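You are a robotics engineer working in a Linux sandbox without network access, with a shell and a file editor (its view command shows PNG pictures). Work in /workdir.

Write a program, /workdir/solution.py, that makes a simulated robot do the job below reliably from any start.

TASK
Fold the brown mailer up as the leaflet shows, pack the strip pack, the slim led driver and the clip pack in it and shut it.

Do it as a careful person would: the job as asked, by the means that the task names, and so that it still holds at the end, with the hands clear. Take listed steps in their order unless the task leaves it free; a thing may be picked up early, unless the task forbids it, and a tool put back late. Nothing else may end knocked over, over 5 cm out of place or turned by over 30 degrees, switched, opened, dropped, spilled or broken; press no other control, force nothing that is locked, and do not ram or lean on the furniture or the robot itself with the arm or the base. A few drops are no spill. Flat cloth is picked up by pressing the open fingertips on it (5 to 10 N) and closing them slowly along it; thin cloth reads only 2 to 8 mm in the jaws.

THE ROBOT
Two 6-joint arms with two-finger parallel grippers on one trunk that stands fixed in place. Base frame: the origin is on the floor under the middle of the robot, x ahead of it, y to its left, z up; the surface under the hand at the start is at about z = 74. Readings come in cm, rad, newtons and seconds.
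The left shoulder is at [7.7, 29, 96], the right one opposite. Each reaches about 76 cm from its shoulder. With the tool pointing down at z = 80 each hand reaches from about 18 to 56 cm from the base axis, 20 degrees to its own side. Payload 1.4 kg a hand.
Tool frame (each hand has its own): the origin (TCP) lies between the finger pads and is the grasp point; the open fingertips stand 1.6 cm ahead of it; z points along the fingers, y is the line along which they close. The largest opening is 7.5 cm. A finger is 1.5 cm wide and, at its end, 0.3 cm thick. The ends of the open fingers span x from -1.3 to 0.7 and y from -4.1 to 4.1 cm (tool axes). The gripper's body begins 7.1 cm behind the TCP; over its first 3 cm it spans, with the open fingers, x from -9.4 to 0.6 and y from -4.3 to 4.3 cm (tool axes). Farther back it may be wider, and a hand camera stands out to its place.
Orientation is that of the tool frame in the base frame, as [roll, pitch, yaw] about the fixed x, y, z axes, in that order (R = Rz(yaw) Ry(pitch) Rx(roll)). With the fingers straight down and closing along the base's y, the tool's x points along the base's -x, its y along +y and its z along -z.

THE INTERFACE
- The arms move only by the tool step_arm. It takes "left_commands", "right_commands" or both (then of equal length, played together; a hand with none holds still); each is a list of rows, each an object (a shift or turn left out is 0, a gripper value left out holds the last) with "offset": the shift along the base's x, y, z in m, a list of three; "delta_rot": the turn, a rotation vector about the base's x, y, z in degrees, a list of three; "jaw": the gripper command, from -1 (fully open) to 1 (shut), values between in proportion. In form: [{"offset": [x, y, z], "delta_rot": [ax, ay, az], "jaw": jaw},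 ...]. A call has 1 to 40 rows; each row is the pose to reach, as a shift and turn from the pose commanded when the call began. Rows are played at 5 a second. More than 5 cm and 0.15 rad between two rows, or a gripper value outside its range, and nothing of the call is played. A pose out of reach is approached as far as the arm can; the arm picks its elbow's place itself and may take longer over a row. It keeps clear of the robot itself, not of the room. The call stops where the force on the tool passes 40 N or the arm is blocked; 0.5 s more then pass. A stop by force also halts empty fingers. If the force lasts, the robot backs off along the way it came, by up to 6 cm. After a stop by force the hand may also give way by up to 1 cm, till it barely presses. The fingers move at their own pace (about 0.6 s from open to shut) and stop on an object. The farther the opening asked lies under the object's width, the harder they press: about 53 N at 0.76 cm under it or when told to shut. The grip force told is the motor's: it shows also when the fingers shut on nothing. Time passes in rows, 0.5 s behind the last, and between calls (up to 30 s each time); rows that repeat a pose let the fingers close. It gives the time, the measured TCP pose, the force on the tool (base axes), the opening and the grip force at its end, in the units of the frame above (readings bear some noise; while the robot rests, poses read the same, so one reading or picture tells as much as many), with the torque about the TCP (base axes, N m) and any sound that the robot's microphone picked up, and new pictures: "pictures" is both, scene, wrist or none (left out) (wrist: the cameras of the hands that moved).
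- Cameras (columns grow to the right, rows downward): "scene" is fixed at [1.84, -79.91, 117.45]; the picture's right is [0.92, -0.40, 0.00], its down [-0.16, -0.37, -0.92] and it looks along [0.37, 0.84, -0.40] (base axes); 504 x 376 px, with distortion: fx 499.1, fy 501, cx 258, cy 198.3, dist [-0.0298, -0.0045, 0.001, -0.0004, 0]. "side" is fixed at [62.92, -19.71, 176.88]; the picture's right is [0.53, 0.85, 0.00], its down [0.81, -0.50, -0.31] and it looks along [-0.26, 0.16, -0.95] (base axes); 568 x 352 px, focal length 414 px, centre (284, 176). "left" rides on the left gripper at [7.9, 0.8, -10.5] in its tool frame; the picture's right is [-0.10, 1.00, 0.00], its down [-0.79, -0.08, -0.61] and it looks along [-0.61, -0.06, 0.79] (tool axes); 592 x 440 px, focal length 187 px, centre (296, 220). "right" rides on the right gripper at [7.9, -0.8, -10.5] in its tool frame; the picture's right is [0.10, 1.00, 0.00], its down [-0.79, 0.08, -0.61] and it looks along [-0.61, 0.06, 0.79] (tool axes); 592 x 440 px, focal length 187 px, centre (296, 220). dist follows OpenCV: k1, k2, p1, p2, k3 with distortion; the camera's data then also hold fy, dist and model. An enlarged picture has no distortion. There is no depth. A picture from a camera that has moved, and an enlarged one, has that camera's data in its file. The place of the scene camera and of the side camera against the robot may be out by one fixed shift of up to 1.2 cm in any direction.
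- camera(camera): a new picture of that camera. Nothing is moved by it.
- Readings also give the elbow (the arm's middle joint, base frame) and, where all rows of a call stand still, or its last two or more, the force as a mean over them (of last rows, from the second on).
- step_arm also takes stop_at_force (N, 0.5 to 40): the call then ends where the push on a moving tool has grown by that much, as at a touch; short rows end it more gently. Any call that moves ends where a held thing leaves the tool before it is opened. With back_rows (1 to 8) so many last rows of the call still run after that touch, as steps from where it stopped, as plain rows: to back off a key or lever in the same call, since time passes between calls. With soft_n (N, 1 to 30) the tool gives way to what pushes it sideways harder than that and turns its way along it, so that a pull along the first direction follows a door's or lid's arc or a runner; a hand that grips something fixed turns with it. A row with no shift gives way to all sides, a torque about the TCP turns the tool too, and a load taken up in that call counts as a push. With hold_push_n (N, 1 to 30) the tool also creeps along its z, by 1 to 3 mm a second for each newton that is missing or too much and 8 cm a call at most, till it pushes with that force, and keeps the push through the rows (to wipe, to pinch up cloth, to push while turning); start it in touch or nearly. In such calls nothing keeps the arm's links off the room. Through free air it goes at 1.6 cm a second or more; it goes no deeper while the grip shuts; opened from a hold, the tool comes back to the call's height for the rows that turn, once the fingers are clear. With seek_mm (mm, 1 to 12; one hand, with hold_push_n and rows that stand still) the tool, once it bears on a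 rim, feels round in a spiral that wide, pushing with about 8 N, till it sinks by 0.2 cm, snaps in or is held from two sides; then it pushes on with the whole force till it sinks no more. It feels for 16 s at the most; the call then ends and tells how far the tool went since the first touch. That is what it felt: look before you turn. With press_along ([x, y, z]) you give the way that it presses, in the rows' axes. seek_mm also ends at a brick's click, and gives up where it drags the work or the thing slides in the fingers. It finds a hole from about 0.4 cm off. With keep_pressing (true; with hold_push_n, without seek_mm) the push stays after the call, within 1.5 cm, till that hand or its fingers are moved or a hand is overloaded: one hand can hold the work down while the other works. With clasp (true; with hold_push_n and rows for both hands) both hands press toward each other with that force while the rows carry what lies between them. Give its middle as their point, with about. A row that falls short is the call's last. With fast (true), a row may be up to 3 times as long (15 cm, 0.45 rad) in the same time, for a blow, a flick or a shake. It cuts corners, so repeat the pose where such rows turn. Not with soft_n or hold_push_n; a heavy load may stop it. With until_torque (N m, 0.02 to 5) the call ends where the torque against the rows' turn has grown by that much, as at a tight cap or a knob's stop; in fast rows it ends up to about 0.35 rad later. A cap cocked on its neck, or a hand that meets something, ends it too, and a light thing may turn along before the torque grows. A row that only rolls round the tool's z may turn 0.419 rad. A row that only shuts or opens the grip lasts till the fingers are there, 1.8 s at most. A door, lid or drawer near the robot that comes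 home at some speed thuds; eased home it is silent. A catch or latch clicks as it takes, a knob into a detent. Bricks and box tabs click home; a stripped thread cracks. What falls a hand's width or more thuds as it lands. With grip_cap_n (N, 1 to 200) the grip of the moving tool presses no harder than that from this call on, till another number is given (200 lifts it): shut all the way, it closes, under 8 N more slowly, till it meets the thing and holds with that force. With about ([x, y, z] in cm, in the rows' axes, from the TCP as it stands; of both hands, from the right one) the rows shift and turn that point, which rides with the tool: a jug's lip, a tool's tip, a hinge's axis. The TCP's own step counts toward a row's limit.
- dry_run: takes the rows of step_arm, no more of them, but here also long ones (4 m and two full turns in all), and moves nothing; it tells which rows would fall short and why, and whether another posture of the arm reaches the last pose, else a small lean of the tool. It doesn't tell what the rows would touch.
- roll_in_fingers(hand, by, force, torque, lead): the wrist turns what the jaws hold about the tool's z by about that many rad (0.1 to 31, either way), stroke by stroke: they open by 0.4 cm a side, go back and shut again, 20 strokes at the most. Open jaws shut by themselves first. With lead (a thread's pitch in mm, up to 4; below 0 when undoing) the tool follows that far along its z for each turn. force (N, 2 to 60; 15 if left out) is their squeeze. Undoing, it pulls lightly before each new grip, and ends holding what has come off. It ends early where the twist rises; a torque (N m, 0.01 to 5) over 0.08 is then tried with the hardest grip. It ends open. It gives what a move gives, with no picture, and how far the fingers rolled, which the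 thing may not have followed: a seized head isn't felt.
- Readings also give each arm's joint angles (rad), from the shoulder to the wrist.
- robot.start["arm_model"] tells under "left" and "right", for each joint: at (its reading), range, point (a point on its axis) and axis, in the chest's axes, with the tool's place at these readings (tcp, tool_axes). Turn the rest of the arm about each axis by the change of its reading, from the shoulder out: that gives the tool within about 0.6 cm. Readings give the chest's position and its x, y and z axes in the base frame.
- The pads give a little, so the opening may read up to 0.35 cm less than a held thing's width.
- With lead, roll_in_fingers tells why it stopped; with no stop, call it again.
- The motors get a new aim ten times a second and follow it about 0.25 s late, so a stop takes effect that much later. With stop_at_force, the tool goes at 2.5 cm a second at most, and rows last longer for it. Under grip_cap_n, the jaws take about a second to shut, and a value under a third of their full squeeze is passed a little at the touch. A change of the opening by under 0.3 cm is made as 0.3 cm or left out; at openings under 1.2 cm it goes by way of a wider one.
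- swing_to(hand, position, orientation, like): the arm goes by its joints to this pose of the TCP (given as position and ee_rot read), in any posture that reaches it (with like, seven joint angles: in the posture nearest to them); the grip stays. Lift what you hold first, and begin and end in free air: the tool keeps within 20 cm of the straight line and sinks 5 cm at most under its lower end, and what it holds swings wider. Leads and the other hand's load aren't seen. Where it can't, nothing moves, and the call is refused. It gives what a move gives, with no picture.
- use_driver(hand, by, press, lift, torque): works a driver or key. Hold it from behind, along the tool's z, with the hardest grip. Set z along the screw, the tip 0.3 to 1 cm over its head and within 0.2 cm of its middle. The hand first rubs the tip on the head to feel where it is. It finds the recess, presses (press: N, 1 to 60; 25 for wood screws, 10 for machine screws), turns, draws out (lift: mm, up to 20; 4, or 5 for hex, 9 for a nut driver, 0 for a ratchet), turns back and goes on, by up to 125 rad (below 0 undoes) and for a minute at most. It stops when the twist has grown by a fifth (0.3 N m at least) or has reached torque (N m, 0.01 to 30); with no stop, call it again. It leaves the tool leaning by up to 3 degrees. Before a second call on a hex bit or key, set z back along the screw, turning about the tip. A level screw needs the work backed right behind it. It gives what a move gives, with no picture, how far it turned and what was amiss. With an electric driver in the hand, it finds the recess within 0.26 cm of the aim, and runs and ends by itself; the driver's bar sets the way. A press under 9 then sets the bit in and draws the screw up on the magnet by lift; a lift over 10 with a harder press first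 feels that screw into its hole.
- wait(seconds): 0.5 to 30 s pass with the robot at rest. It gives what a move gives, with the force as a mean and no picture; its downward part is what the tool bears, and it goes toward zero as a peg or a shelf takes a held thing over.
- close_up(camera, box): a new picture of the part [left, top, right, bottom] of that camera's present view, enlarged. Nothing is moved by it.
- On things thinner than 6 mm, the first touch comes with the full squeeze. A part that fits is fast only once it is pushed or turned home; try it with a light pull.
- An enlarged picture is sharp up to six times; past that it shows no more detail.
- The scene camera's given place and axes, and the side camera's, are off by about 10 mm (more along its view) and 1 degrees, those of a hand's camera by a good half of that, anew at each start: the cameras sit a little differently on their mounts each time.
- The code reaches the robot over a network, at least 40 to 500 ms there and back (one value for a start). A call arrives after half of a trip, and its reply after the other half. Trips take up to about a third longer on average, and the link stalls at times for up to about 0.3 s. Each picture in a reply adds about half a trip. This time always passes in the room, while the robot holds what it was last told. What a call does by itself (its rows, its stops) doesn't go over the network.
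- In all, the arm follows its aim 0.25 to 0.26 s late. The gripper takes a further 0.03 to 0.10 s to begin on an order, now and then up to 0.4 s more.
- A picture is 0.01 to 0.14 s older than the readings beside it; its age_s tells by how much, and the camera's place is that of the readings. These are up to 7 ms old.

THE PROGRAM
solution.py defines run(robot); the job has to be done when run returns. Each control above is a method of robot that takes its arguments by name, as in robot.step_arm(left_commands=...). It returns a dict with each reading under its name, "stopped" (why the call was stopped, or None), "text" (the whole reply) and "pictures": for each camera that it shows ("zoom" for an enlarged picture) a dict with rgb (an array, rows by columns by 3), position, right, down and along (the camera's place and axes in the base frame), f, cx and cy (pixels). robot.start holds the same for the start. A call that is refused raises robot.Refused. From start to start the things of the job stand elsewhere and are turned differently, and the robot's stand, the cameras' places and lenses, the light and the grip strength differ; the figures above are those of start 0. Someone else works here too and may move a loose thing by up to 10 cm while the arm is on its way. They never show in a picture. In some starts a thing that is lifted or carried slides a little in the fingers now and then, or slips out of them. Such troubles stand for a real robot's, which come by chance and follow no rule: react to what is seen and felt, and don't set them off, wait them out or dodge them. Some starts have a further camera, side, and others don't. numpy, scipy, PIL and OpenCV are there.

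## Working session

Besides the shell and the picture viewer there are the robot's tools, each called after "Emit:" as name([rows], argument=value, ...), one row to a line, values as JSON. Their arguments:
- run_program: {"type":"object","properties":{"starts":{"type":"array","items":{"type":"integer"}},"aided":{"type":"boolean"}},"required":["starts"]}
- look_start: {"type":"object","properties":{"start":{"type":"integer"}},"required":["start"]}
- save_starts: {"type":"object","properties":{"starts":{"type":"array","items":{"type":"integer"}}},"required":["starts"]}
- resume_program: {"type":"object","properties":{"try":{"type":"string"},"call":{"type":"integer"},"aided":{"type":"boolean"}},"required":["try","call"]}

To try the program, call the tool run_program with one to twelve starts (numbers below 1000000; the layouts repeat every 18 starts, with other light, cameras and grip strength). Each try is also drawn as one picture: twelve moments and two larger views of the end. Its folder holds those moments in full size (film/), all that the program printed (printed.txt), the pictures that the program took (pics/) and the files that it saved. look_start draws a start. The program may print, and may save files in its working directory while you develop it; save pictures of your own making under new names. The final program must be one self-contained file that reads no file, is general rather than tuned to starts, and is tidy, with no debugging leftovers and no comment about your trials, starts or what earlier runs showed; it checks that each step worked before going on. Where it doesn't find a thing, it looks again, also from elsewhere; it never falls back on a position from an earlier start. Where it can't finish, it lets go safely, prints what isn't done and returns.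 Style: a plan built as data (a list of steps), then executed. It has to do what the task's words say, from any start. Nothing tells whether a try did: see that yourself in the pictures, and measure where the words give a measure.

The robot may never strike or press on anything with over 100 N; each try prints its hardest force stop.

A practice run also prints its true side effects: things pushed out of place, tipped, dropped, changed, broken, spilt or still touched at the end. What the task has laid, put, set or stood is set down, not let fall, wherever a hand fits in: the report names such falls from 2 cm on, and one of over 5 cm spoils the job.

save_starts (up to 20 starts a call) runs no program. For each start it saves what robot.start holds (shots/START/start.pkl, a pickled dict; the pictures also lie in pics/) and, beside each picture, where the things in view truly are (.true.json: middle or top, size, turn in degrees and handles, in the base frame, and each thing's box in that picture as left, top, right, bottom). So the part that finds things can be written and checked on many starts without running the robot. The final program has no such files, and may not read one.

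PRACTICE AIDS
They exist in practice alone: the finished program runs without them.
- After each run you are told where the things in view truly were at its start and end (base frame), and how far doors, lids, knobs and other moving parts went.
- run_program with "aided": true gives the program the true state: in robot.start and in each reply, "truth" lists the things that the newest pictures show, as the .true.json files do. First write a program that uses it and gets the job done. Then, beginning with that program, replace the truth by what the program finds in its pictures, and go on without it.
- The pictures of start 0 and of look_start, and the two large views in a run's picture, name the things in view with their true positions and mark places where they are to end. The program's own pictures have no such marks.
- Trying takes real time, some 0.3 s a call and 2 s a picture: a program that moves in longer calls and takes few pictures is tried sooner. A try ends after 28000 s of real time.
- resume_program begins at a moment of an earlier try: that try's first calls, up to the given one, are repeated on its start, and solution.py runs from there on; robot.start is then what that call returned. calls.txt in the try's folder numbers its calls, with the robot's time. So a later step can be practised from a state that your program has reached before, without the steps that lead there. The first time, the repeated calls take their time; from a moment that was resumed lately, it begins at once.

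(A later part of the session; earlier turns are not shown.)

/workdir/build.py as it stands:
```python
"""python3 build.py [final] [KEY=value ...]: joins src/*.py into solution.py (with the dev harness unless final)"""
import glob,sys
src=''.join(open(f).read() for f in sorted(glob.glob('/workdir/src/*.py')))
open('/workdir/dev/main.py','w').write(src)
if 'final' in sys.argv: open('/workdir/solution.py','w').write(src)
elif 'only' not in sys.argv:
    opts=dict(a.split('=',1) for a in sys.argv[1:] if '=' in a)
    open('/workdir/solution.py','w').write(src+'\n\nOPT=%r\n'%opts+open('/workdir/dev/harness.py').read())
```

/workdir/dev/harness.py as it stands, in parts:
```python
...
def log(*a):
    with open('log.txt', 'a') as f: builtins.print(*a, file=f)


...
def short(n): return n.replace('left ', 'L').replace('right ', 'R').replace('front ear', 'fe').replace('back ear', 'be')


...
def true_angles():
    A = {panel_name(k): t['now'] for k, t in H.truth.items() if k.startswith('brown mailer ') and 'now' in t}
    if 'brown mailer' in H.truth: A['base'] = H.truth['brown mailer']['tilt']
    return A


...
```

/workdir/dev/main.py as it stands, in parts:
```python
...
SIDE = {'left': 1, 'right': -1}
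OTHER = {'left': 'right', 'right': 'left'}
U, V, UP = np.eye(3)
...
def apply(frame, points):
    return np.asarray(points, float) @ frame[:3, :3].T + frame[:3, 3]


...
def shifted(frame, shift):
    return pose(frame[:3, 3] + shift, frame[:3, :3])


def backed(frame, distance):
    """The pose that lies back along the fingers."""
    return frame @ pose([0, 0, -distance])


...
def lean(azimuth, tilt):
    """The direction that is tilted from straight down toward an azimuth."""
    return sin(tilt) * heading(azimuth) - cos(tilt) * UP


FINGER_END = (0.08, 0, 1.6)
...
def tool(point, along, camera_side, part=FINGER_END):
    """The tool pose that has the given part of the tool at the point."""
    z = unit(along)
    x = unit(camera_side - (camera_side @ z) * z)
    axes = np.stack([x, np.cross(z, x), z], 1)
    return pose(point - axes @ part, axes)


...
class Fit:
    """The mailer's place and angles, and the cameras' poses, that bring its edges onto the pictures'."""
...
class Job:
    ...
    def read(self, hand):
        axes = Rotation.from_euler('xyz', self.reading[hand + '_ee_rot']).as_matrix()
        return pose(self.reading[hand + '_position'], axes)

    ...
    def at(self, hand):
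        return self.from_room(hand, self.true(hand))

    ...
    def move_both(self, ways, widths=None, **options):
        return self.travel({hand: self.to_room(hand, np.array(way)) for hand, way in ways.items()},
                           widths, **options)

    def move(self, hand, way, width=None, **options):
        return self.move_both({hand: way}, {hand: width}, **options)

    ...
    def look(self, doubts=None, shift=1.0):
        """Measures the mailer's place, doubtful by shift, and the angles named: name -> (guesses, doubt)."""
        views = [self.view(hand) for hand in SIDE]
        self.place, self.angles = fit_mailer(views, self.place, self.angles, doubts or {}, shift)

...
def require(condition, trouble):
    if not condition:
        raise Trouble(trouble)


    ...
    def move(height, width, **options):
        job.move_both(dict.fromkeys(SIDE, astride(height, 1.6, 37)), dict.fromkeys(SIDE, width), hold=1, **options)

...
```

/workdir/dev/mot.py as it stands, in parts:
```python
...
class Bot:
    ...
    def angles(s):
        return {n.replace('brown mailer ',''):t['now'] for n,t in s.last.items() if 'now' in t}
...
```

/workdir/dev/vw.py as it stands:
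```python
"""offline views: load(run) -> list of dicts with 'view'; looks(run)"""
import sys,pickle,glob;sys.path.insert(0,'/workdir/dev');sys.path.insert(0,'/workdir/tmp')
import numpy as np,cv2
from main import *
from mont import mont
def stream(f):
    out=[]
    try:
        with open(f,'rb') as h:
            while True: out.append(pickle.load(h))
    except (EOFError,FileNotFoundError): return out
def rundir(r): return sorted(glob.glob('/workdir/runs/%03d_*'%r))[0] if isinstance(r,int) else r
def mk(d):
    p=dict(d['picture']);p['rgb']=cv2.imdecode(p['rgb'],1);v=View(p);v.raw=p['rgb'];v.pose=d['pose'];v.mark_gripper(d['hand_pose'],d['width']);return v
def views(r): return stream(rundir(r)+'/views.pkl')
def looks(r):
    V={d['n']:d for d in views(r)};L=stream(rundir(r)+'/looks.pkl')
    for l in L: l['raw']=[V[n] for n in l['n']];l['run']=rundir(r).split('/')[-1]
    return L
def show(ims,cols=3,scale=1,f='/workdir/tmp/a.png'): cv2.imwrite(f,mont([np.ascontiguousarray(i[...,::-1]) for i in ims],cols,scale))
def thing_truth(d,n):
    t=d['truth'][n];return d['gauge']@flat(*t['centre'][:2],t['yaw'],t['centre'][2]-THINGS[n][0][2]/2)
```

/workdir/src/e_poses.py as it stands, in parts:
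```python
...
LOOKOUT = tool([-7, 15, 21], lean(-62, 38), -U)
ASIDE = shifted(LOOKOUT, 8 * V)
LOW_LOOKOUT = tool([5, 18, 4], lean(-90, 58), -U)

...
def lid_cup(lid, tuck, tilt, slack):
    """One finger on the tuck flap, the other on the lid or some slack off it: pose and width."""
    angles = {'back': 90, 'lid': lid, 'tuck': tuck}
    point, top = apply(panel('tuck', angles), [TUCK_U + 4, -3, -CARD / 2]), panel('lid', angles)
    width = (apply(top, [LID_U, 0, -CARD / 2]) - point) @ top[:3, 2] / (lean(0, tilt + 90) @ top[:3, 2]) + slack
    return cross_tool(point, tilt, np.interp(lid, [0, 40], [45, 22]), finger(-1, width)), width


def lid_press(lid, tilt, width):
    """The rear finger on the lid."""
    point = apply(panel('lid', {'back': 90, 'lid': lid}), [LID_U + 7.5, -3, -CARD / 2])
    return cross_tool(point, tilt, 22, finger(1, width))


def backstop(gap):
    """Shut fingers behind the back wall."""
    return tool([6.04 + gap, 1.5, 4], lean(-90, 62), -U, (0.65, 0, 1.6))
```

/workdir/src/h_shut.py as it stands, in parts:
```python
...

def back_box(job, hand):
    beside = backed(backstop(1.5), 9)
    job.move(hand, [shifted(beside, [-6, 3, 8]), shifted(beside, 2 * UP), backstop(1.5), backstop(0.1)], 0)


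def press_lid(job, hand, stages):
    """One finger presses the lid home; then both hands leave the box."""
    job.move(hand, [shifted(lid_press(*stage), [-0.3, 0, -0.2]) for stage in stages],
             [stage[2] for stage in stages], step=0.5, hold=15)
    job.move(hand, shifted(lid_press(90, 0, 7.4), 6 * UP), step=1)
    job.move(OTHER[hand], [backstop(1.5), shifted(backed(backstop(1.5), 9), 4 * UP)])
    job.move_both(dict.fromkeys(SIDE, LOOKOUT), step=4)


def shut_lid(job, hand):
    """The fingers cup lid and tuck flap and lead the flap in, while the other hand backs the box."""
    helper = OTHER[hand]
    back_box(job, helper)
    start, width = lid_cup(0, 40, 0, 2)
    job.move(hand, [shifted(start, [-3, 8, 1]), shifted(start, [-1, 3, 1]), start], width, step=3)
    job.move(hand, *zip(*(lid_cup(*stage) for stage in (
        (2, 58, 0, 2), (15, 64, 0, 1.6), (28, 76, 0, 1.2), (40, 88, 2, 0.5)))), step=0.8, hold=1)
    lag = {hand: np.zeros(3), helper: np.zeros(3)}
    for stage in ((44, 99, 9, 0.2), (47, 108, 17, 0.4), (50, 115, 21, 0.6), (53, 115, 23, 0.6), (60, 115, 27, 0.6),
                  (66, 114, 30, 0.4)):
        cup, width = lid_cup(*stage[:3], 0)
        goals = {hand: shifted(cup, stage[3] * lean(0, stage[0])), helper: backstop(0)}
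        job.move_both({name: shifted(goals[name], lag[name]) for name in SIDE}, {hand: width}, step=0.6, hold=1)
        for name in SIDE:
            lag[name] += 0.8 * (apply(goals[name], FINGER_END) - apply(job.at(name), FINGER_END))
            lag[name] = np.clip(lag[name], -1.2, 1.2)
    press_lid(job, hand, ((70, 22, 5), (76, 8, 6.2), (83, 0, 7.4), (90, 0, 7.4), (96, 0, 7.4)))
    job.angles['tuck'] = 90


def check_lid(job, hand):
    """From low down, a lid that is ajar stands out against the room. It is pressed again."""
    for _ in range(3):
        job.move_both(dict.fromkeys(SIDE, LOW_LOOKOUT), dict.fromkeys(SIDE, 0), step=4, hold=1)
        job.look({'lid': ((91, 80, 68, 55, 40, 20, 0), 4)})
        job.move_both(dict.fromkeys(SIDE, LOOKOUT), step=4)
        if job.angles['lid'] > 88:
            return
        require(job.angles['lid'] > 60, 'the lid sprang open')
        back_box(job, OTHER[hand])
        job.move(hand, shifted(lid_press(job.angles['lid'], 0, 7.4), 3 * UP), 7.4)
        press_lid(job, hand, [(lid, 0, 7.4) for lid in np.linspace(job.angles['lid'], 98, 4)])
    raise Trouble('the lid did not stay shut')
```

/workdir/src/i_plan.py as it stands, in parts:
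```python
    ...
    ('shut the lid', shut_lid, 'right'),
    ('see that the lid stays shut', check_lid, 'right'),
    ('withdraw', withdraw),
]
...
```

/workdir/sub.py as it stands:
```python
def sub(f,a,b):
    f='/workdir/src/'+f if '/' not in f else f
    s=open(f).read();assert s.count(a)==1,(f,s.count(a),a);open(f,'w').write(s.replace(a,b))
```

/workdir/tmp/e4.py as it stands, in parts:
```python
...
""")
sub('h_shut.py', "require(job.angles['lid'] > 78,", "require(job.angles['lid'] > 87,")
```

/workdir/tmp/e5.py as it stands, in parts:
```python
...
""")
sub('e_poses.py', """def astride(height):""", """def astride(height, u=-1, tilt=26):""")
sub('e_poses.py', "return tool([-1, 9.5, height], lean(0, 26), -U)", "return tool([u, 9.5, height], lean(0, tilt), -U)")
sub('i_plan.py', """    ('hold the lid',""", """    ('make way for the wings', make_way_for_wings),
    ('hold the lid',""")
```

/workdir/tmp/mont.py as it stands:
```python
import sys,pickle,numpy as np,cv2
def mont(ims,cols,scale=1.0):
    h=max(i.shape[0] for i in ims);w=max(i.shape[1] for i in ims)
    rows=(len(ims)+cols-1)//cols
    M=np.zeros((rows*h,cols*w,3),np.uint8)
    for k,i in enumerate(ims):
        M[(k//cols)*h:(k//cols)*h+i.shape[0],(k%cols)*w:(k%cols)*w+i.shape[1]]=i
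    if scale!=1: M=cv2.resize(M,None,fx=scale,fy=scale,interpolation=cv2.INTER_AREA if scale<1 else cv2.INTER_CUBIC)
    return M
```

```bash
cd /workdir && cat > tmp/lid1.py <<'E'
import sys;sys.path.insert(0,'/workdir/dev')
from vw import *
l=[l for l in looks(int(sys.argv[1])) if 'check_lid' in l['where']][0]
V=[mk(d) for d in l['raw']];place,angles=l['before']
ims=[]
for g in (91,80,68,55,40,20,0):
    f=Fit(V,place,{**angles,'lid':g},{'lid':4},1.)
    print(g,round(f.angles['lid'],1),f.matches,round(f.support,3),sum(len(c.index) for c in f.contours))
    if g in (91,80):
        for v,c in zip(V,f.contours):
            im=cv2.resize(v.raw,None,fx=2,fy=2,interpolation=cv2.INTER_CUBIC)
            for p,m in zip(c.pixels,c.miss):
                cv2.circle(im,tuple((2*p+.5).round().astype(int)),1,(0,255,0) if np.isfinite(m) and abs(m)<1.5 else (255,0,0),-1)
            ims.append(im[100:540,300:900])
show(ims,2)
E
python3 tmp/lid1.py 114
```

```text
91 91.0 102 0.785 130
80 77.2 125 0.762 164
68 76.0 118 0.711 166
55 74.8 122 0.726 168
40 39.2 102 0.33 309
20 19.0 103 0.263 391
0 -0.8 103 0.243 423
```

View /workdir/tmp/a.png

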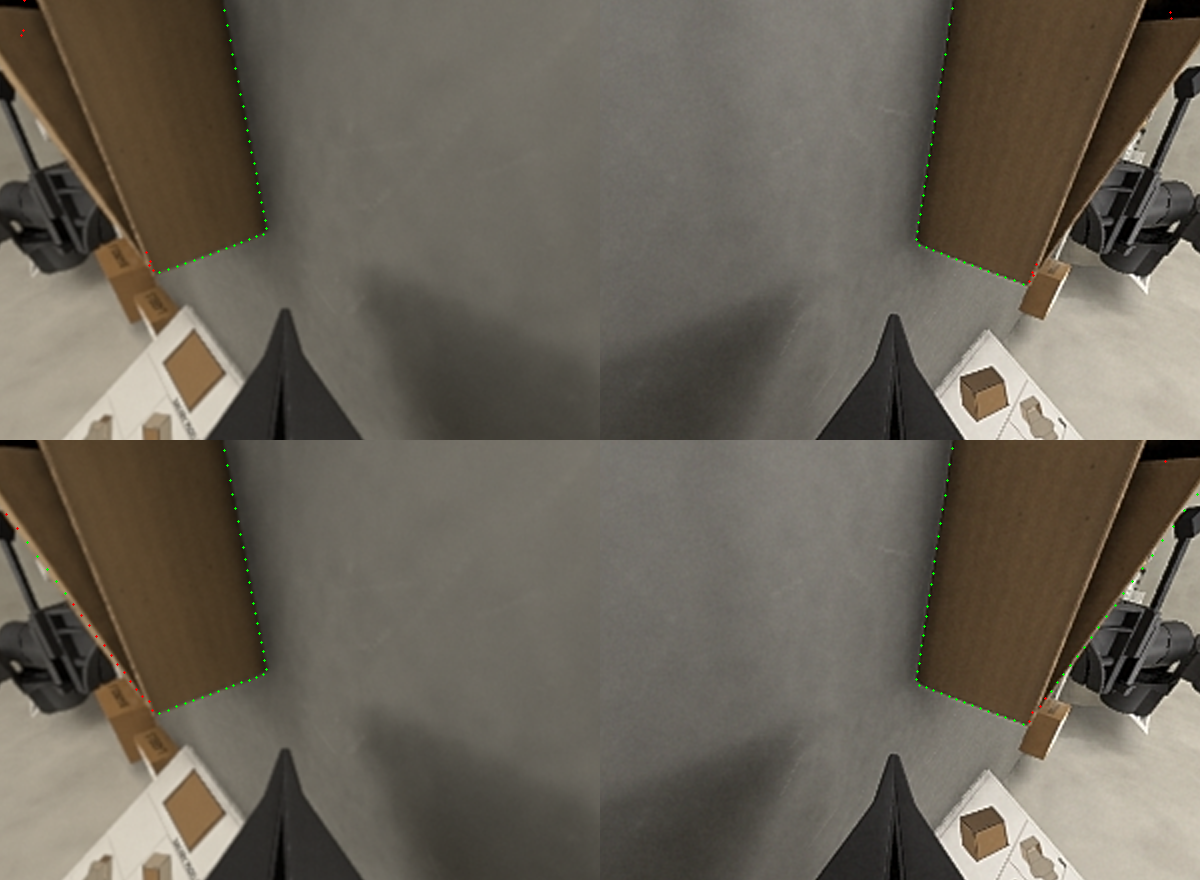

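```bash
cd /workdir && cat > /tmp/e3.py <<'E'
from sub import sub
sub('e_poses.py', "LOW_LOOKOUT = tool([5, 18, 4], lean(-90, 58), -U)", "LOW_LOOKOUT = tool([2, 18, 11], lean(-90, 52), -U)")
sub('h_shut.py', "if job.angles['lid'] > 88:", "if job.angles['lid'] > 86.5:")
sub('h_shut.py', "stands out against the room.", "stands out against the table.")
E
PYTHONPATH=/workdir python3 /tmp/e3.py && cat > tmp/ajar.py <<'E'
real=press_lid
def weak(job,hand,stages): real(job,hand,stages[:3])
globals()['real']=real
globals()['press_lid']=weak
shut_lid(job,'right')
def gentle(job,hand,stages):
    globals()['press_lid']=real
    real(job,hand,[(l,0,7.4) for l in (80,85,89)])
globals()['press_lid']=gentle
try: check_lid(job,'right')
except Trouble as t: log('STOPPED',t)
log('final', {short(k): round(v) for k, v in true_angles().items()})
E
python3 build.py do=ajar
```

```text
(no output)
```

Emit:
resume_program(try="113_start1028", call=385, aided=true)

```text
start 1028: the program ran to its end; ended at 719 s after 37 calls; force stops 0; side effects: none; picture: runs/115_start1028/film.png
truly, at the start (base frame, cm): brown mailer middle [36.3, 6.1, 74.1], turned -97.0 degrees; strip pack middle [26.1, -25.4, 74.8], turned -113.0 degrees; brown mailer inside top [36.7, 6.0, 74.3], turned -97.0 degrees; slim led driver middle [41.5, 39.9, 74.9], turned -89.0 degrees; clip pack middle [58.9, 34.8, 74.8], turned 174.0 degrees; brown mailer left inner wall middle [38.7, 26.5, 74.1], turned to 0.0 degrees (shut 90.0, open 0.0); brown mailer left wall top middle [38.3, 22.9, 74.1], turned to 0.0 degrees (shut 90.0, open 0.0); brown mailer left outer wall middle [37.8, 19.2, 74.1], turned to -0.0 degrees (shut 90.0, open 0.0); brown mailer left front ear middle [28.7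, 19.2, 74.1], turned to -0.0 degrees (shut 90.0, open 0.0); brown mailer right front ear middle [25.9, -4.9, 74.1], turned to -0.0 degrees (shut 90.0, open 0.0); brown mailer left back ear middle [46.8, 17.1, 74.1], turned to 0.0 degrees (shut 90.0, open 0.0); brown mailer right outer wall middle [34.8, -7.0, 74.1], turned to -0.0 degrees (shut 90.0, open 0.0); brown mailer right wall top middle [34.4, -10.7, 74.1], turned to 0.0 degrees (shut 90.0, open 0.0); brown mailer front wall middle [27.2, 7.1, 74.1], turned to 0.0 degrees (shut 90.0, open 0.0); brown mailer right inner wall middle [34.0, -14.3, 74.1], turned to 0.0 degrees (shut 90.0, open 0.0); brown mailer right back ear middle [44.0, -7.0, 74.1], turned to 0.0 degrees (shut 90.0, open 0.0)
truly, at the end (base frame, cm): brown mailer middle [40.2, -0.4, 74.1], turned -86.0 degrees; strip pack middle [37.4, -1.0, 75.1], turned -85.0 degrees; brown mailer inside top [40.6, -0.4, 74.3], turned -86.0 degrees; slim led driver middle [43.0, 2.1, 75.2], turned 98.0 degrees; clip pack middle [42.5, -4.9, 75.1], turned -176.0 degrees; brown mailer right wall top middle [40.8, -9.9, 80.8], turned to 91.4 degrees (shut 90.0, open 0.0); brown mailer left wall top middle [39.6, 9.1, 80.8], turned to 92.1 degrees (shut 90.0, open 0.0); brown mailer right outer wall middle [40.9, -10.2, 77.5], turned to 89.6 degrees (shut 90.0, open 0.0); brown mailer right lid wing middle [40.9, -8.5, 78.2], turned to 102.8 degrees (shut 90.0, open 0.0); brown mailer right inner wall middle [40.8, -9.5, 77.5], turned to 88.0 degrees (shut 90.0, open 0.0); brown mailer left lid wing middle [39.8, 7.9, 78.2], turned to 99.1 degrees (shut 90.0, open 0.0); brown mailer left outer wall middle [39.5, 9.4, 77.5], turned to 89.6 degrees (shut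 90.0, open 0.0); brown mailer left inner wall middle [39.6, 8.7, 77.5], turned to 87.2 degrees (shut 90.0, open 0.0); brown mailer lid middle [40.3, -0.4, 80.6], turned to 91.5 degrees (shut 90.0, open 0.0); brown mailer front wall middle [34.3, -0.8, 77.5], turned to 89.3 degrees (shut 90.0, open 0.0); brown mailer tuck flap middle [34.6, -0.8, 77.4], turned to 88.1 degrees (shut 90.0, open 0.0)
truly, parts that move: brown mailer left inner wall turns from 90 (shut) to 0 (open) degrees: 0 at the start, 0 to 87.2 on the way, 87.2 at the end; brown mailer left wall top turns from 90 (shut) to 0 (open) degrees: 0 at the start, 0 to 92.2 on the way, 92.1 at the end; brown mailer left outer wall turns from 90 (shut) to 0 (open) degrees: -0 at the start, -0 to 89.6 on the way, 89.6 at the end; brown mailer left front ear turns from 90 (shut) to 0 (open) degrees: -0 at the start, -0 to -0 on the way, -0 at the end; brown mailer right front ear turns from 90 (shut) to 0 (open) degrees: -0 at the start, -0 to -0 on the way, -0 at the end; brown mailer left back ear turns from 90 (shut) to 0 (open) degrees: 0 at the start, 0 to 0 on the way, 0 at the end; brown mailer right outer wall turns from 90 (shut) to 0 (open) degrees: -0 at the start, -0 to 89.6 on the way, 89.6 at the end; brown mailer right wall top turns from 90 (shut) to 0 (open) degrees: 0 at the start, 0 to 91.5 on the way, 91.4 at the end
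```

```bash
cd /workdir && cut -c1-150 runs/115_start1028/log.txt | tail -n +11; sed -i 's/im\[100:540,300:900\]/im[0:540,250:950]/' tmp/lid1.py; python3 tmp/lid1.py 115
```

```text
#395 658s press_lid:1852 R[-4.5 -3.3 8.3] lag[1.1 -0.3 0.6] F[-1 2 3] w7.38 box[-0.3 0.1 2.3] lid=76 tuck=100 st[37.9 -0.9 75.1 -86.0 0.0] sl[43.6 2.2
#396 660s press_lid:1854 R[-5.2 -2.8 12.9] lag[0.1 0.2 -0.2] F[-1 -1 -2] w7.38 box[-0.5 0.0 2.5] 
#397 662s press_lid:1855 L[8.2 9.7 12.0] lag[0.1 0.2 -0.2] F[2 -0 -2] w0.00 box[-0.5 0.0 2.5] 
#398 665s press_lid:1856 L[-6.9 14.9 21.0] lag[0.1 -0.1 0.0] F[3 -1 1] w0.00 R[-6.7 15.3 20.9] lag[0.3 0.3 -0.1] F[2 -0 -0] w7.38 box[-0.5 0.0 2.4] 
#399 667s check_lid:1883 L[2.2 18.2 10.8] lag[0.2 0.2 -0.2] F[-4 -1 1] w0.00 R[2.2 18.2 10.9] lag[0.2 0.2 -0.1] F[-4 -2 1] w0.00 box[-0.5 0.0 2.4] 
  LOOK check_lid:1884 1.1s err[0.20 0.06 0.09] lid 77/76 
#402 670s check_lid:1885 L[-6.8 15.1 21.0] lag[0.2 0.1 -0.0] F[4 -1 1] w0.00 R[-6.8 15.2 21.0] lag[0.2 0.2 0.0] F[3 -0 1] w0.00 
#403 673s back_box:1847 L[6.7 1.6 3.9] lag[-0.0 0.1 -0.1] F[5 -1 -3] w0.00 st[37.6 -1.0 75.1 -86.0 0.0] sl[43.3 2.1 75.2 97.0 0.0] cl[42.7 -4.9 75.1 -
#404 677s check_lid:1890 R[-5.1 -3.1 11.9] lag[-0.0 -0.1 0.1] F[-4 3 -1] w7.44 
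#405 683s press_lid:1852 R[-5.6 -2.9 7.2] lag[0.0 0.1 0.2] F[-0 1 3] w7.42 lid=89 tuck=91
#406 685s press_lid:1854 R[-5.2 -3.0 12.8] lag[0.1 0.0 -0.2] F[1 0 -2] w7.44 
#407 686s press_lid:1855 L[8.1 9.7 11.8] lag[-0.0 0.2 -0.4] F[0 -1 -1] w0.00 
#408 690s press_lid:1856 L[-6.9 15.0 21.0] lag[0.1 -0.0 0.0] F[3 0 2] w0.00 R[-6.9 15.2 21.0] lag[0.1 0.2 -0.0] F[2 -1 -1] w7.44 
#409 692s check_lid:1883 L[2.1 18.3 10.9] lag[0.1 0.3 -0.1] F[-4 -1 1] w0.00 R[2.0 18.4 10.9] lag[0.0 0.4 -0.1] F[-3 -2 0] w0.00 
  LOOK check_lid:1884 0.7s err[0.21 0.04 0.28] lid 86/89 
#412 694s check_lid:1885 L[-6.9 15.0 20.9] lag[0.1 0.0 -0.1] F[4 -0 1] w0.00 R[-6.8 15.3 21.0] lag[0.2 0.3 0.0] F[3 0 1] w0.00 
#413 697s back_box:1847 L[6.7 1.6 4.0] lag[0.0 0.1 -0.0] F[4 -1 -2] w0.00 
#414 701s check_lid:1890 R[-5.3 -3.0 10.7] lag[-0.0 -0.0 0.1] F[-4 3 -0] w7.45 sl[43.0 2.1 75.2 98.0 0.0]
#415 707s press_lid:1852 R[-5.5 -2.9 6.6] lag[-0.0 0.1 0.9] F[-3 2 18] w7.41 lid=92 tuck=88
#416 709s press_lid:1854 R[-5.3 -2.8 12.9] lag[0.0 0.2 -0.1] F[1 -3 -1] w7.45 
#417 711s press_lid:1855 L[8.1 9.5 12.0] lag[-0.0 0.1 -0.2] F[2 -0 -2] w0.00 
#418 714s press_lid:1856 L[-6.9 15.0 21.1] lag[0.1 0.0 0.1] F[2 0 -0] w0.00 R[-6.8 15.3 21.0] lag[0.2 0.3 -0.0] F[3 0 0] w7.45 
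#419 716s check_lid:1883 L[2.1 18.1 11.0] lag[0.1 0.1 0.0] F[-3 -1 2] w0.00 R[2.2 18.2 11.1] lag[0.2 0.2 0.1] F[-4 -2 0] w0.00 
  LOOK check_lid:1884 0.9s err[0.17 0.05 0.38] lid 87/92 
#422 718s check_lid:1885 L[-6.8 15.1 21.1] lag[0.2 0.1 0.1] F[4 -1 1] w0.00 R[-6.7 15.1 20.9] lag[0.3 0.1 -0.1] F[1 0 -1] w0.00 
final {'Linner': 87, 'Ltop': 92, 'Louter': 90, 'Lfe': 90, 'Rfe': 90, 'Lbe': 90, 'Router': 90, 'Rtop': 91, 'front': 89, 'Rinner': 88, 'Rbe': 90, 'back'
91 76.7 239 0.875 273
80 76.5 241 0.886 272
68 68.3 164 0.745 220
55 51.7 132 0.663 199
40 45.8 158 0.64 247
20 20.9 152 0.45 338
0 -0.3 157 0.378 415
```

```bash
cd /workdir && cat > tmp/lid3.py <<'E'
import sys;sys.path.insert(0,'/workdir/dev')
from vw import *
for r in sys.argv[1:]:
  for d in sorted(glob.glob('/workdir/runs/%03d_*'%int(r))):
    for l in [l for l in looks(d) if 'check_lid' in l['where']]:
        V=[mk(d) for d in l['raw']];place,angles=l['before']
        print(l['run'],'true %.0f'%l['angles']['lid'],end=' | ')
        for g in (91,80,68,60,55,40):
            f=Fit(V,place,{**angles,'lid':g},{'lid':4},1.)
            print('%d>%.1f %.3f'%(g,f.angles['lid'],f.support),end='  ')
        print()
E
python3 tmp/lid3.py 115
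```

```text
115_start1028 true 76 | 91>76.7 0.875  80>76.5 0.886  68>68.3 0.745  60>52.3 0.691  55>51.7 0.663  40>45.8 0.640  
115_start1028 true 89 | 91>86.0 0.954  80>85.7 0.957  68>68.0 0.865  60>50.8 0.628  55>50.9 0.625  40>46.0 0.648  
115_start1028 true 92 | 91>86.9 0.938  80>86.5 0.910  68>68.0 0.856  60>50.1 0.648  55>49.3 0.676  40>47.5 0.692  
```

```bash
cd /workdir && grep -h "shut_lid.*R\[.*lid=\(8[5-9]\|9\)" runs/10[0-9]*/log.txt runs/113*/log.txt | sed 's/.*R\[\([^]]*\)\] lag\[\([^]]*\)\] F\[\([^]]*\)\].*lid=\([0-9]*\).*/\1 \2 \3 \4/' | awk '{print $3, $6, $10}' | sort | uniq -c
```

```text
      2 6.5 0.5 91
      6 6.6 0.5 91
     14 6.6 0.6 91
      9 6.7 0.6 91
      8 6.7 0.7 91
      1 6.8 0.7 91
```

```bash
cd /workdir && cat > /tmp/e4.py <<'E'
from sub import sub
sub('e_poses.py', "LOW_LOOKOUT = tool([2, 18, 11], lean(-90, 52), -U)\n", "")
sub('i_plan.py', "    ('see that the lid stays shut', check_lid, 'right'),\n", "")
s=open('/workdir/src/h_shut.py').read()
i=s.index('def back_box')
new='''def back_box(job, hand):
    beside = backed(backstop(1.5), 9)
    job.move(hand, [shifted(beside, [-6, 3, 8]), shifted(beside, 2 * UP), backstop(1.5), backstop(0.1)], 0)


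def lead_tuck_in(job, hand):
    """The fingers cup lid and tuck flap and lead the flap in, while the other hand backs the box."""
    helper = OTHER[hand]
    back_box(job, helper)
    start, width = lid_cup(0, 40, 0, 2)
    job.move(hand, [shifted(start, [-3, 8, 1]), shifted(start, [-1, 3, 1]), start], width, step=3)
    job.move(hand, *zip(*(lid_cup(*stage) for stage in (
        (2, 58, 0, 2), (15, 64, 0, 1.6), (28, 76, 0, 1.2), (40, 88, 2, 0.5)))), step=0.8, hold=1)
    lag = {hand: np.zeros(3), helper: np.zeros(3)}
    for stage in ((44, 99, 9, 0.2), (47, 108, 17, 0.4), (50, 115, 21, 0.6), (53, 115, 23, 0.6), (60, 115, 27, 0.6),
                  (66, 114, 30, 0.4)):
        cup, width = lid_cup(*stage[:3], 0)
        goals = {hand: shifted(cup, stage[3] * lean(0, stage[0])), helper: backstop(0)}
        job.move_both({name: shifted(goals[name], lag[name]) for name in SIDE}, {hand: width}, step=0.6, hold=1)
        for name in SIDE:
            lag[name] += 0.8 * (apply(goals[name], FINGER_END) - apply(job.at(name), FINGER_END))
            lag[name] = np.clip(lag[name], -1.2, 1.2)
    job.angles['tuck'] = 90


def press_lid(job, hand, stages):
    """One finger presses the lid down. Tells whether it is felt to go home and seen to stay shut."""
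    job.move(hand, [shifted(lid_press(*stage), [-0.3, 0, -0.2]) for stage in stages],
             [stage[2] for stage in stages], step=0.5, hold=15)
    home = apply(job.at(hand), FINGER_END)[2] < 7.1
    job.move(hand, shifted(lid_press(90, 0, 7.4), 6 * UP), step=1)
    job.move(OTHER[hand], [backstop(1.5), shifted(backed(backstop(1.5), 9), 4 * UP)])
    job.move_both(dict.fromkeys(SIDE, LOOKOUT), step=4)
    job.look({'lid': ((91, 80, 68, 55, 40, 20, 0), 4)})
    return home and job.angles['lid'] > 83


def shut_lid(job, hand):
    lead_tuck_in(job, hand)
    shut = press_lid(job, hand, ((70, 22, 5), (76, 8, 6.2), (83, 0, 7.4), (90, 0, 7.4), (96, 0, 7.4)))
    for deepest in (97, 100):
        if not shut and job.angles['lid'] > 60:
            stages = [(lid, 0, 7.4) for lid in np.linspace(min(job.angles['lid'], 85), deepest, 4)]
            back_box(job, OTHER[hand])
            job.move(hand, shifted(lid_press(*stages[0]), 3 * UP), 7.4)
            shut = press_lid(job, hand, stages)
    require(shut, 'the lid did not stay shut')


'''
print(repr(s[-80:]))
open('/workdir/src/h_shut.py','w').write(s[:i]+new)
E
PYTHONPATH=/workdir python3 /tmp/e4.py && cat > tmp/ajar.py <<'E'
globals()['real']=press_lid
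def weak(job,hand,stages):
    globals()['press_lid']=real
    return real(job,hand,stages[:3])
globals()['press_lid']=weak
try: shut_lid(job,'right')
except Trouble as t: log('STOPPED',t)
log('final', {short(k): round(v) for k, v in true_angles().items()})
E
python3 build.py do=ajar; grep -n -B4 "the plan" dev/main.py
```

```text
"ce(job.angles['lid'], 98, 4)])\n    raise Trouble('the lid did not stay shut')\n\n\n"
1889-            shut = press_lid(job, hand, stages)
1890-    require(shut, 'the lid did not stay shut')
1891-
1892-
1893:# --------------------------------------------------------------------------------- the plan
```

Emit:
resume_program(try="113_start1028", call=385, aided=true)

```text
start 1028: the program ran to its end; ended at 687 s after 23 calls; force stops 0; side effects: none; picture: runs/116_start1028/film.png
truly, at the start (base frame, cm): brown mailer middle [36.3, 6.1, 74.1], turned -97.0 degrees; strip pack middle [26.1, -25.4, 74.8], turned -113.0 degrees; brown mailer inside top [36.7, 6.0, 74.3], turned -97.0 degrees; slim led driver middle [41.5, 39.9, 74.9], turned -89.0 degrees; clip pack middle [58.9, 34.8, 74.8], turned 174.0 degrees; brown mailer left inner wall middle [38.7, 26.5, 74.1], turned to 0.0 degrees (shut 90.0, open 0.0); brown mailer left wall top middle [38.3, 22.9, 74.1], turned to 0.0 degrees (shut 90.0, open 0.0); brown mailer left outer wall middle [37.8, 19.2, 74.1], turned to -0.0 degrees (shut 90.0, open 0.0); brown mailer left front ear middle [28.7, 19.2, 74.1], turned to -0.0 degrees (shut 90.0, open 0.0); brown mailer right front ear middle [25.9, -4.9, 74.1], turned to -0.0 degrees (shut 90.0, open 0.0); brown mailer left back ear middle [46.8, 17.1, 74.1], turned to 0.0 degrees (shut 90.0, open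 0.0); brown mailer right outer wall middle [34.8, -7.0, 74.1], turned to -0.0 degrees (shut 90.0, open 0.0); brown mailer right wall top middle [34.4, -10.7, 74.1], turned to 0.0 degrees (shut 90.0, open 0.0); brown mailer front wall middle [27.2, 7.1, 74.1], turned to 0.0 degrees (shut 90.0, open 0.0); brown mailer right inner wall middle [34.0, -14.3, 74.1], turned to 0.0 degrees (shut 90.0, open 0.0); brown mailer right back ear middle [44.0, -7.0, 74.1], turned to 0.0 degrees (shut 90.0, open 0.0)
truly, at the end (base frame, cm): brown mailer middle [40.6, -0.5, 74.1], turned -86.0 degrees; strip pack middle [37.6, -1.1, 75.1], turned -85.0 degrees; brown mailer inside top [41.0, -0.4, 74.3], turned -86.0 degrees; slim led driver middle [43.4, 2.1, 75.2], turned 98.0 degrees; clip pack middle [42.9, -5.0, 75.1], turned -175.0 degrees; brown mailer right wall top middle [41.3, -10.0, 80.8], turned to 91.3 degrees (shut 90.0, open 0.0); brown mailer left wall top middle [40.0, 9.0, 80.8], turned to 92.0 degrees (shut 90.0, open 0.0); brown mailer right outer wall middle [41.3, -10.3, 77.5], turned to 89.6 degrees (shut 90.0, open 0.0); brown mailer right lid wing middle [41.3, -8.6, 78.2], turned to 102.7 degrees (shut 90.0, open 0.0); brown mailer left outer wall middle [40.0, 9.4, 77.5], turned to 89.6 degrees (shut 90.0, open 0.0); brown mailer left lid wing middle [40.2, 7.8, 78.2], turned to 99.1 degrees (shut 90.0, open 0.0); brown mailer right inner wall middle [41.3, -9.6, 77.5], turned to 88.1 degrees (shut 90.0, open 0.0); brown mailer left inner wall middle [40.0, 8.7, 77.5], turned to 87.4 degrees (shut 90.0, open 0.0); brown mailer lid middle [40.7, -0.5, 80.6], turned to 91.5 degrees (shut 90.0, open 0.0); brown mailer front wall middle [34.7, -0.9, 77.5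], turned to 89.4 degrees (shut 90.0, open 0.0); brown mailer tuck flap middle [35.0, -0.8, 77.4], turned to 88.1 degrees (shut 90.0, open 0.0)
truly, parts that move: brown mailer left inner wall turns from 90 (shut) to 0 (open) degrees: 0 at the start, 0 to 87.4 on the way, 87.4 at the end; brown mailer left wall top turns from 90 (shut) to 0 (open) degrees: 0 at the start, 0 to 92.2 on the way, 92 at the end; brown mailer left outer wall turns from 90 (shut) to 0 (open) degrees: -0 at the start, -0 to 89.6 on the way, 89.6 at the end; brown mailer left front ear turns from 90 (shut) to 0 (open) degrees: -0 at the start, -0 to -0 on the way, -0 at the end; brown mailer right front ear turns from 90 (shut) to 0 (open) degrees: -0 at the start, -0 to -0 on the way, -0 at the end; brown mailer left back ear turns from 90 (shut) to 0 (open) degrees: 0 at the start, 0 to 0 on the way, 0 at the end; brown mailer right outer wall turns from 90 (shut) to 0 (open) degrees: -0 at the start, -0 to 89.6 on the way, 89.6 at the end; brown mailer right wall top turns from 90 (shut) to 0 (open) degrees: 0 at the start, 0 to 91.5 on the way, 91.3 at the end
```

```bash
cd /workdir && cut -c1-150 runs/116_start1028/log.txt | tail -n +11; ./F 113_start1022 "raise the back wall" "=== .*crease" 130 | grep -v "^#.*\(bear_down\|pry_ear\)" | head -70
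```

```text
#395 658s press_lid:1871 R[-4.5 -3.3 8.3] lag[1.0 -0.3 0.6] F[-0 1 4] w7.36 box[-0.2 -0.0 2.7] lid=77 tuck=100 st[37.8 -1.0 75.1 -86.0 0.0] sl[43.7 2.
#396 660s press_lid:1874 R[-5.2 -2.7 12.9] lag[0.1 0.3 -0.1] F[1 -2 -1] w7.36 box[-0.3 -0.1 2.9] 
#397 662s press_lid:1875 L[8.2 9.6 12.0] lag[0.1 0.2 -0.3] F[0 0 -1] w0.00 box[-0.3 -0.1 2.9] 
#398 665s press_lid:1876 L[-6.8 14.9 21.1] lag[0.2 -0.1 0.1] F[4 0 1] w0.00 R[-6.7 15.3 20.9] lag[0.3 0.3 -0.1] F[3 -0 1] w7.36 box[-0.4 -0.1 2.7] 
  LOOK press_lid:1877 0.8s err[0.08 0.07 -0.08] lid 79/77 
#401 670s back_box:1846 L[6.6 1.8 3.9] lag[-0.1 0.3 -0.1] F[4 0 -3] w0.00 sl[43.4 2.1 75.2 98.0 0.0]
#402 674s shut_lid:1888 R[-5.0 -2.9 11.6] lag[0.1 0.1 0.1] F[-3 4 -0] w7.36 
#403 680s press_lid:1871 R[-5.5 -2.8 6.7] lag[0.0 0.2 0.8] F[-2 2 14] w7.33 lid=92 tuck=88
#404 682s press_lid:1874 R[-5.2 -2.7 12.8] lag[0.1 0.3 -0.2] F[1 -1 -3] w7.36 
#405 684s press_lid:1875 L[8.1 9.6 11.9] lag[-0.0 0.2 -0.3] F[0 -0 -2] w0.00 
#406 687s press_lid:1876 L[-6.8 15.1 21.1] lag[0.2 0.1 0.1] F[2 -0 1] w0.00 R[-6.9 15.3 20.9] lag[0.1 0.3 -0.1] F[3 1 0] w7.36 
  LOOK press_lid:1877 0.7s err[0.14 0.03 0.06] lid 85/92 
final {'Linner': 87, 'Ltop': 92, 'Louter': 90, 'Lfe': 90, 'Rfe': 90, 'Lbe': 90, 'Router': 90, 'Rtop': 91, 'front': 89, 'Rinner': 88, 'Rbe': 90, 'back'
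=== call 95, 146 s: raise the back wall
#96 150s take_back_ear:1119 R[8.7 17.2 4.4] lag[-0.0 0.2 -0.0] F[-1 -1 2] w3.02 L[7.9 3.2 10.1] lag[-0.1 0.2 0.1] F[-2 0 1] w0.00 
  LOOK still_in_place:1112 0.5s err[0.08 -0.01 0.05] Rbe 1/0 
#99 154s take_back_ear:1122 L[8.0 3.0 0.8] F[-0 1 1] w0.00 
#108 173s take_back_ear:1128 R[8.8 17.0 4.4] F[-2 1 1] w3.02 
  LOOK still_in_place:1112 0.4s err[0.10 -0.05 -0.11] Rbe 2/4 
#111 176s take_back_ear:1131 L[8.2 2.8 11.2] lag[0.2 -0.2 -0.1] F[-0 -1 -3] w0.00 
#112 176s take_back_ear:1134 R[8.5 18.1 6.4] lag[-0.2 -0.1 -0.1] F[0 -1 -2] w3.02 
#113 177s take_back_ear:1119 R[8.6 17.1 4.5] F[-0 -0 2] w3.02 L[8.1 3.0 10.3] lag[0.1 -0.0 0.3] F[-2 -0 2] w0.00 
  LOOK still_in_place:1112 0.4s err[0.12 -0.03 -0.18] Rbe 3/4 
#116 181s take_back_ear:1122 L[8.0 3.1 0.8] F[3 -1 -1] w0.00 
#125 200s take_back_ear:1128 R[8.8 17.0 4.4] F[1 -1 1] w3.02 box[0.4 0.2 0.2] 
  LOOK still_in_place:1112 0.3s err[0.08 -0.04 -0.29] Rbe 34/30 
#128 202s scoop_ear:1098 R[8.3 15.2 3.8] F[-1 1 2] w5.52 
#129 204s scoop_ear:1099/skim:762 R[8.3 12.7 2.4] F[-2 0 1] w5.52 
#130 206s scoop_ear:1100 R[9.0 10.8 2.7] lag[0.3 0.3 -0.1] F[4 8 7] w3.04 Rbe=52
#131 207s scoop_ear:1101 R[9.0 11.1 1.4] lag[0.0 0.1 -0.2] F[-0 -0 1] w1.08 box[0.0 0.3 -1.0] Rbe=37
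#132 209s scoop_ear:1102/grip:747 R[9.1 10.9 1.6] F[-0 -1 1] w0.21 Rbe=45
#133 210s take_back_ear:1131 L[8.0 3.0 11.2] F[0 -0 -2] w0.00 
#134 212s draw_blank_near:1141 R[11.0 6.6 1.9] lag[-0.1 -0.2 0.1] F[-2 0 2] w0.21 box[-0.6 1.4 16.6] back=4
#135 213s draw_blank_near:1143 R[9.0 11.1 1.3] F[-2 -2 1] w0.21 box[0.0 0.3 -0.7] back=0 Rbe=33
#136 214s draw_blank_near:1144/let_go:756 R[9.0 11.1 1.4] F[-0 1 3] w2.51 box[0.0 0.3 -0.7] Rbe=30
#137 216s draw_blank_near:1144/let_go:757 R[10.1 16.9 5.1] F[-1 -1 -0] w2.51 box[0.0 0.3 -0.7] 
  LOOK draw_blank_near:1145 0.1s err[0.02 0.09 -0.23] Rbe 32/30 
#140 217s take_back_ear:1119 R[9.4 16.8 4.5] F[2 1 -2] w3.01 L[8.0 3.1 10.0] F[4 -1 0] w0.00 
  LOOK still_in_place:1112 0.5s err[0.01 -0.01 -0.41] Rbe 18/30 
#143 221s take_back_ear:1122 L[8.0 2.9 0.9] lag[-0.0 -0.1 0.2] F[-1 0 1] w0.00 
#147 225s scoop_ear:1098 R[9.4 14.7 3.9] F[0 -0 3] w5.52 
#148 227s scoop_ear:1099/skim:762 R[9.1 12.3 2.6] lag[-0.2 -0.0 0.2] F[1 1 -0] w5.52 
#149 229s scoop_ear:1100 R[9.2 10.4 2.8] F[-2 2 2] w3.01 Rbe=45
#150 231s scoop_ear:1101 R[8.9 11.1 1.6] F[-3 0 2] w1.22 Rbe=38
#151 232s scoop_ear:1102/grip:747 R[9.0 11.0 1.7] F[0 -0 0] w0.21 Rbe=45
#152 234s take_back_ear:1131 L[8.0 2.9 11.1] F[1 -0 -2] w0.00 
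#153 236s raise_back_wall:1157 L[2.1 26.0 15.9] F[-0 0 -1] w3.00 
#154 240s raise_back_wall:1158 R[17.0 3.9 3.6] lag[-0.6 -0.2 0.1] F[-0 -0 2] w0.21 box[9.1 5.8 10.9] back=70 Rbe=38
#155 247s raise_back_wall:1160 L[9.1 17.2 9.1] F[2 1 1] w3.00 box[-0.2 0.6 -3.2] 
  LOOK raise_back_wall:1162 0.2s err[-0.04 -0.10 -0.36] back 71/70 base 1/1 Rbe 40/38 
#158 249s raise_back_wall:1164 L[7.2 11.6 3.7] F[2 1 -0] w3.00 
#159 251s raise_back_wall:1165/grip:747 L[7.2 11.6 3.6] F[0 0 1] w0.21 
#160 252s raise_back_wall:1169 R[6.0 11.2 3.6] F[-2 0 2] w3.01 Rbe=30
#161 254s raise_back_wall:1170 R[3.9 16.9 6.9] F[-1 -0 -1] w3.01 
#162 255s raise_back_wall:1171 L[5.7 11.6 3.9] F[2 1 -0] w0.21 box[-0.4 -0.2 -0.7] back=89 base=2
#163 260s raise_back_wall:1174 R[3.8 17.0 9.6] lag[-0.0 -0.2 -0.0] F[2 -1 -1] w6.01 box[-0.4 -0.2 -0.7] 
  LOOK raise_back_wall:1175 0.2s err[-0.15 -0.11 -0.13] back 90/89 base 1/2 Rbe 32/30 
#166 262s raise_back_wall:1176 R[3.9 11.5 4.0] lag[0.1 -0.1 0.2] F[0 -0 2] w6.01 
#167 263s raise_back_wall:1177 R[5.3 11.5 3.9] F[-2 -0 2] w3.01 Rbe=22
#168 265s raise_back_wall:1178/grip:747 R[5.9 11.5 3.9] F[-3 -1 1] w0.21 Rbe=-0
=== call 169, 266 s: crease the back wall
```

```bash
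cd /workdir && python3 build.py final && cp solution.py /tmp/solution_117.py && rm -rf /tmp/src_117 && cp -r src /tmp/src_117 && awk 'length>120' solution.py | wc -l && python3 -m pyflakes solution.py; python3 -c "
import ast;ast.parse(open('solution.py').read())
print([(n,n%18) for n in (45006,61117,72008,83439,94510,105131,216012,327013,438494,549015,660130,771137)])"
```

```text
0
[(45006, 6), (61117, 7), (72008, 8), (83439, 9), (94510, 10), (105131, 11), (216012, 12), (327013, 7), (438494, 14), (549015, 15), (660130, 16), (771137, 17)]
python3.13: No module named pyflakes
```

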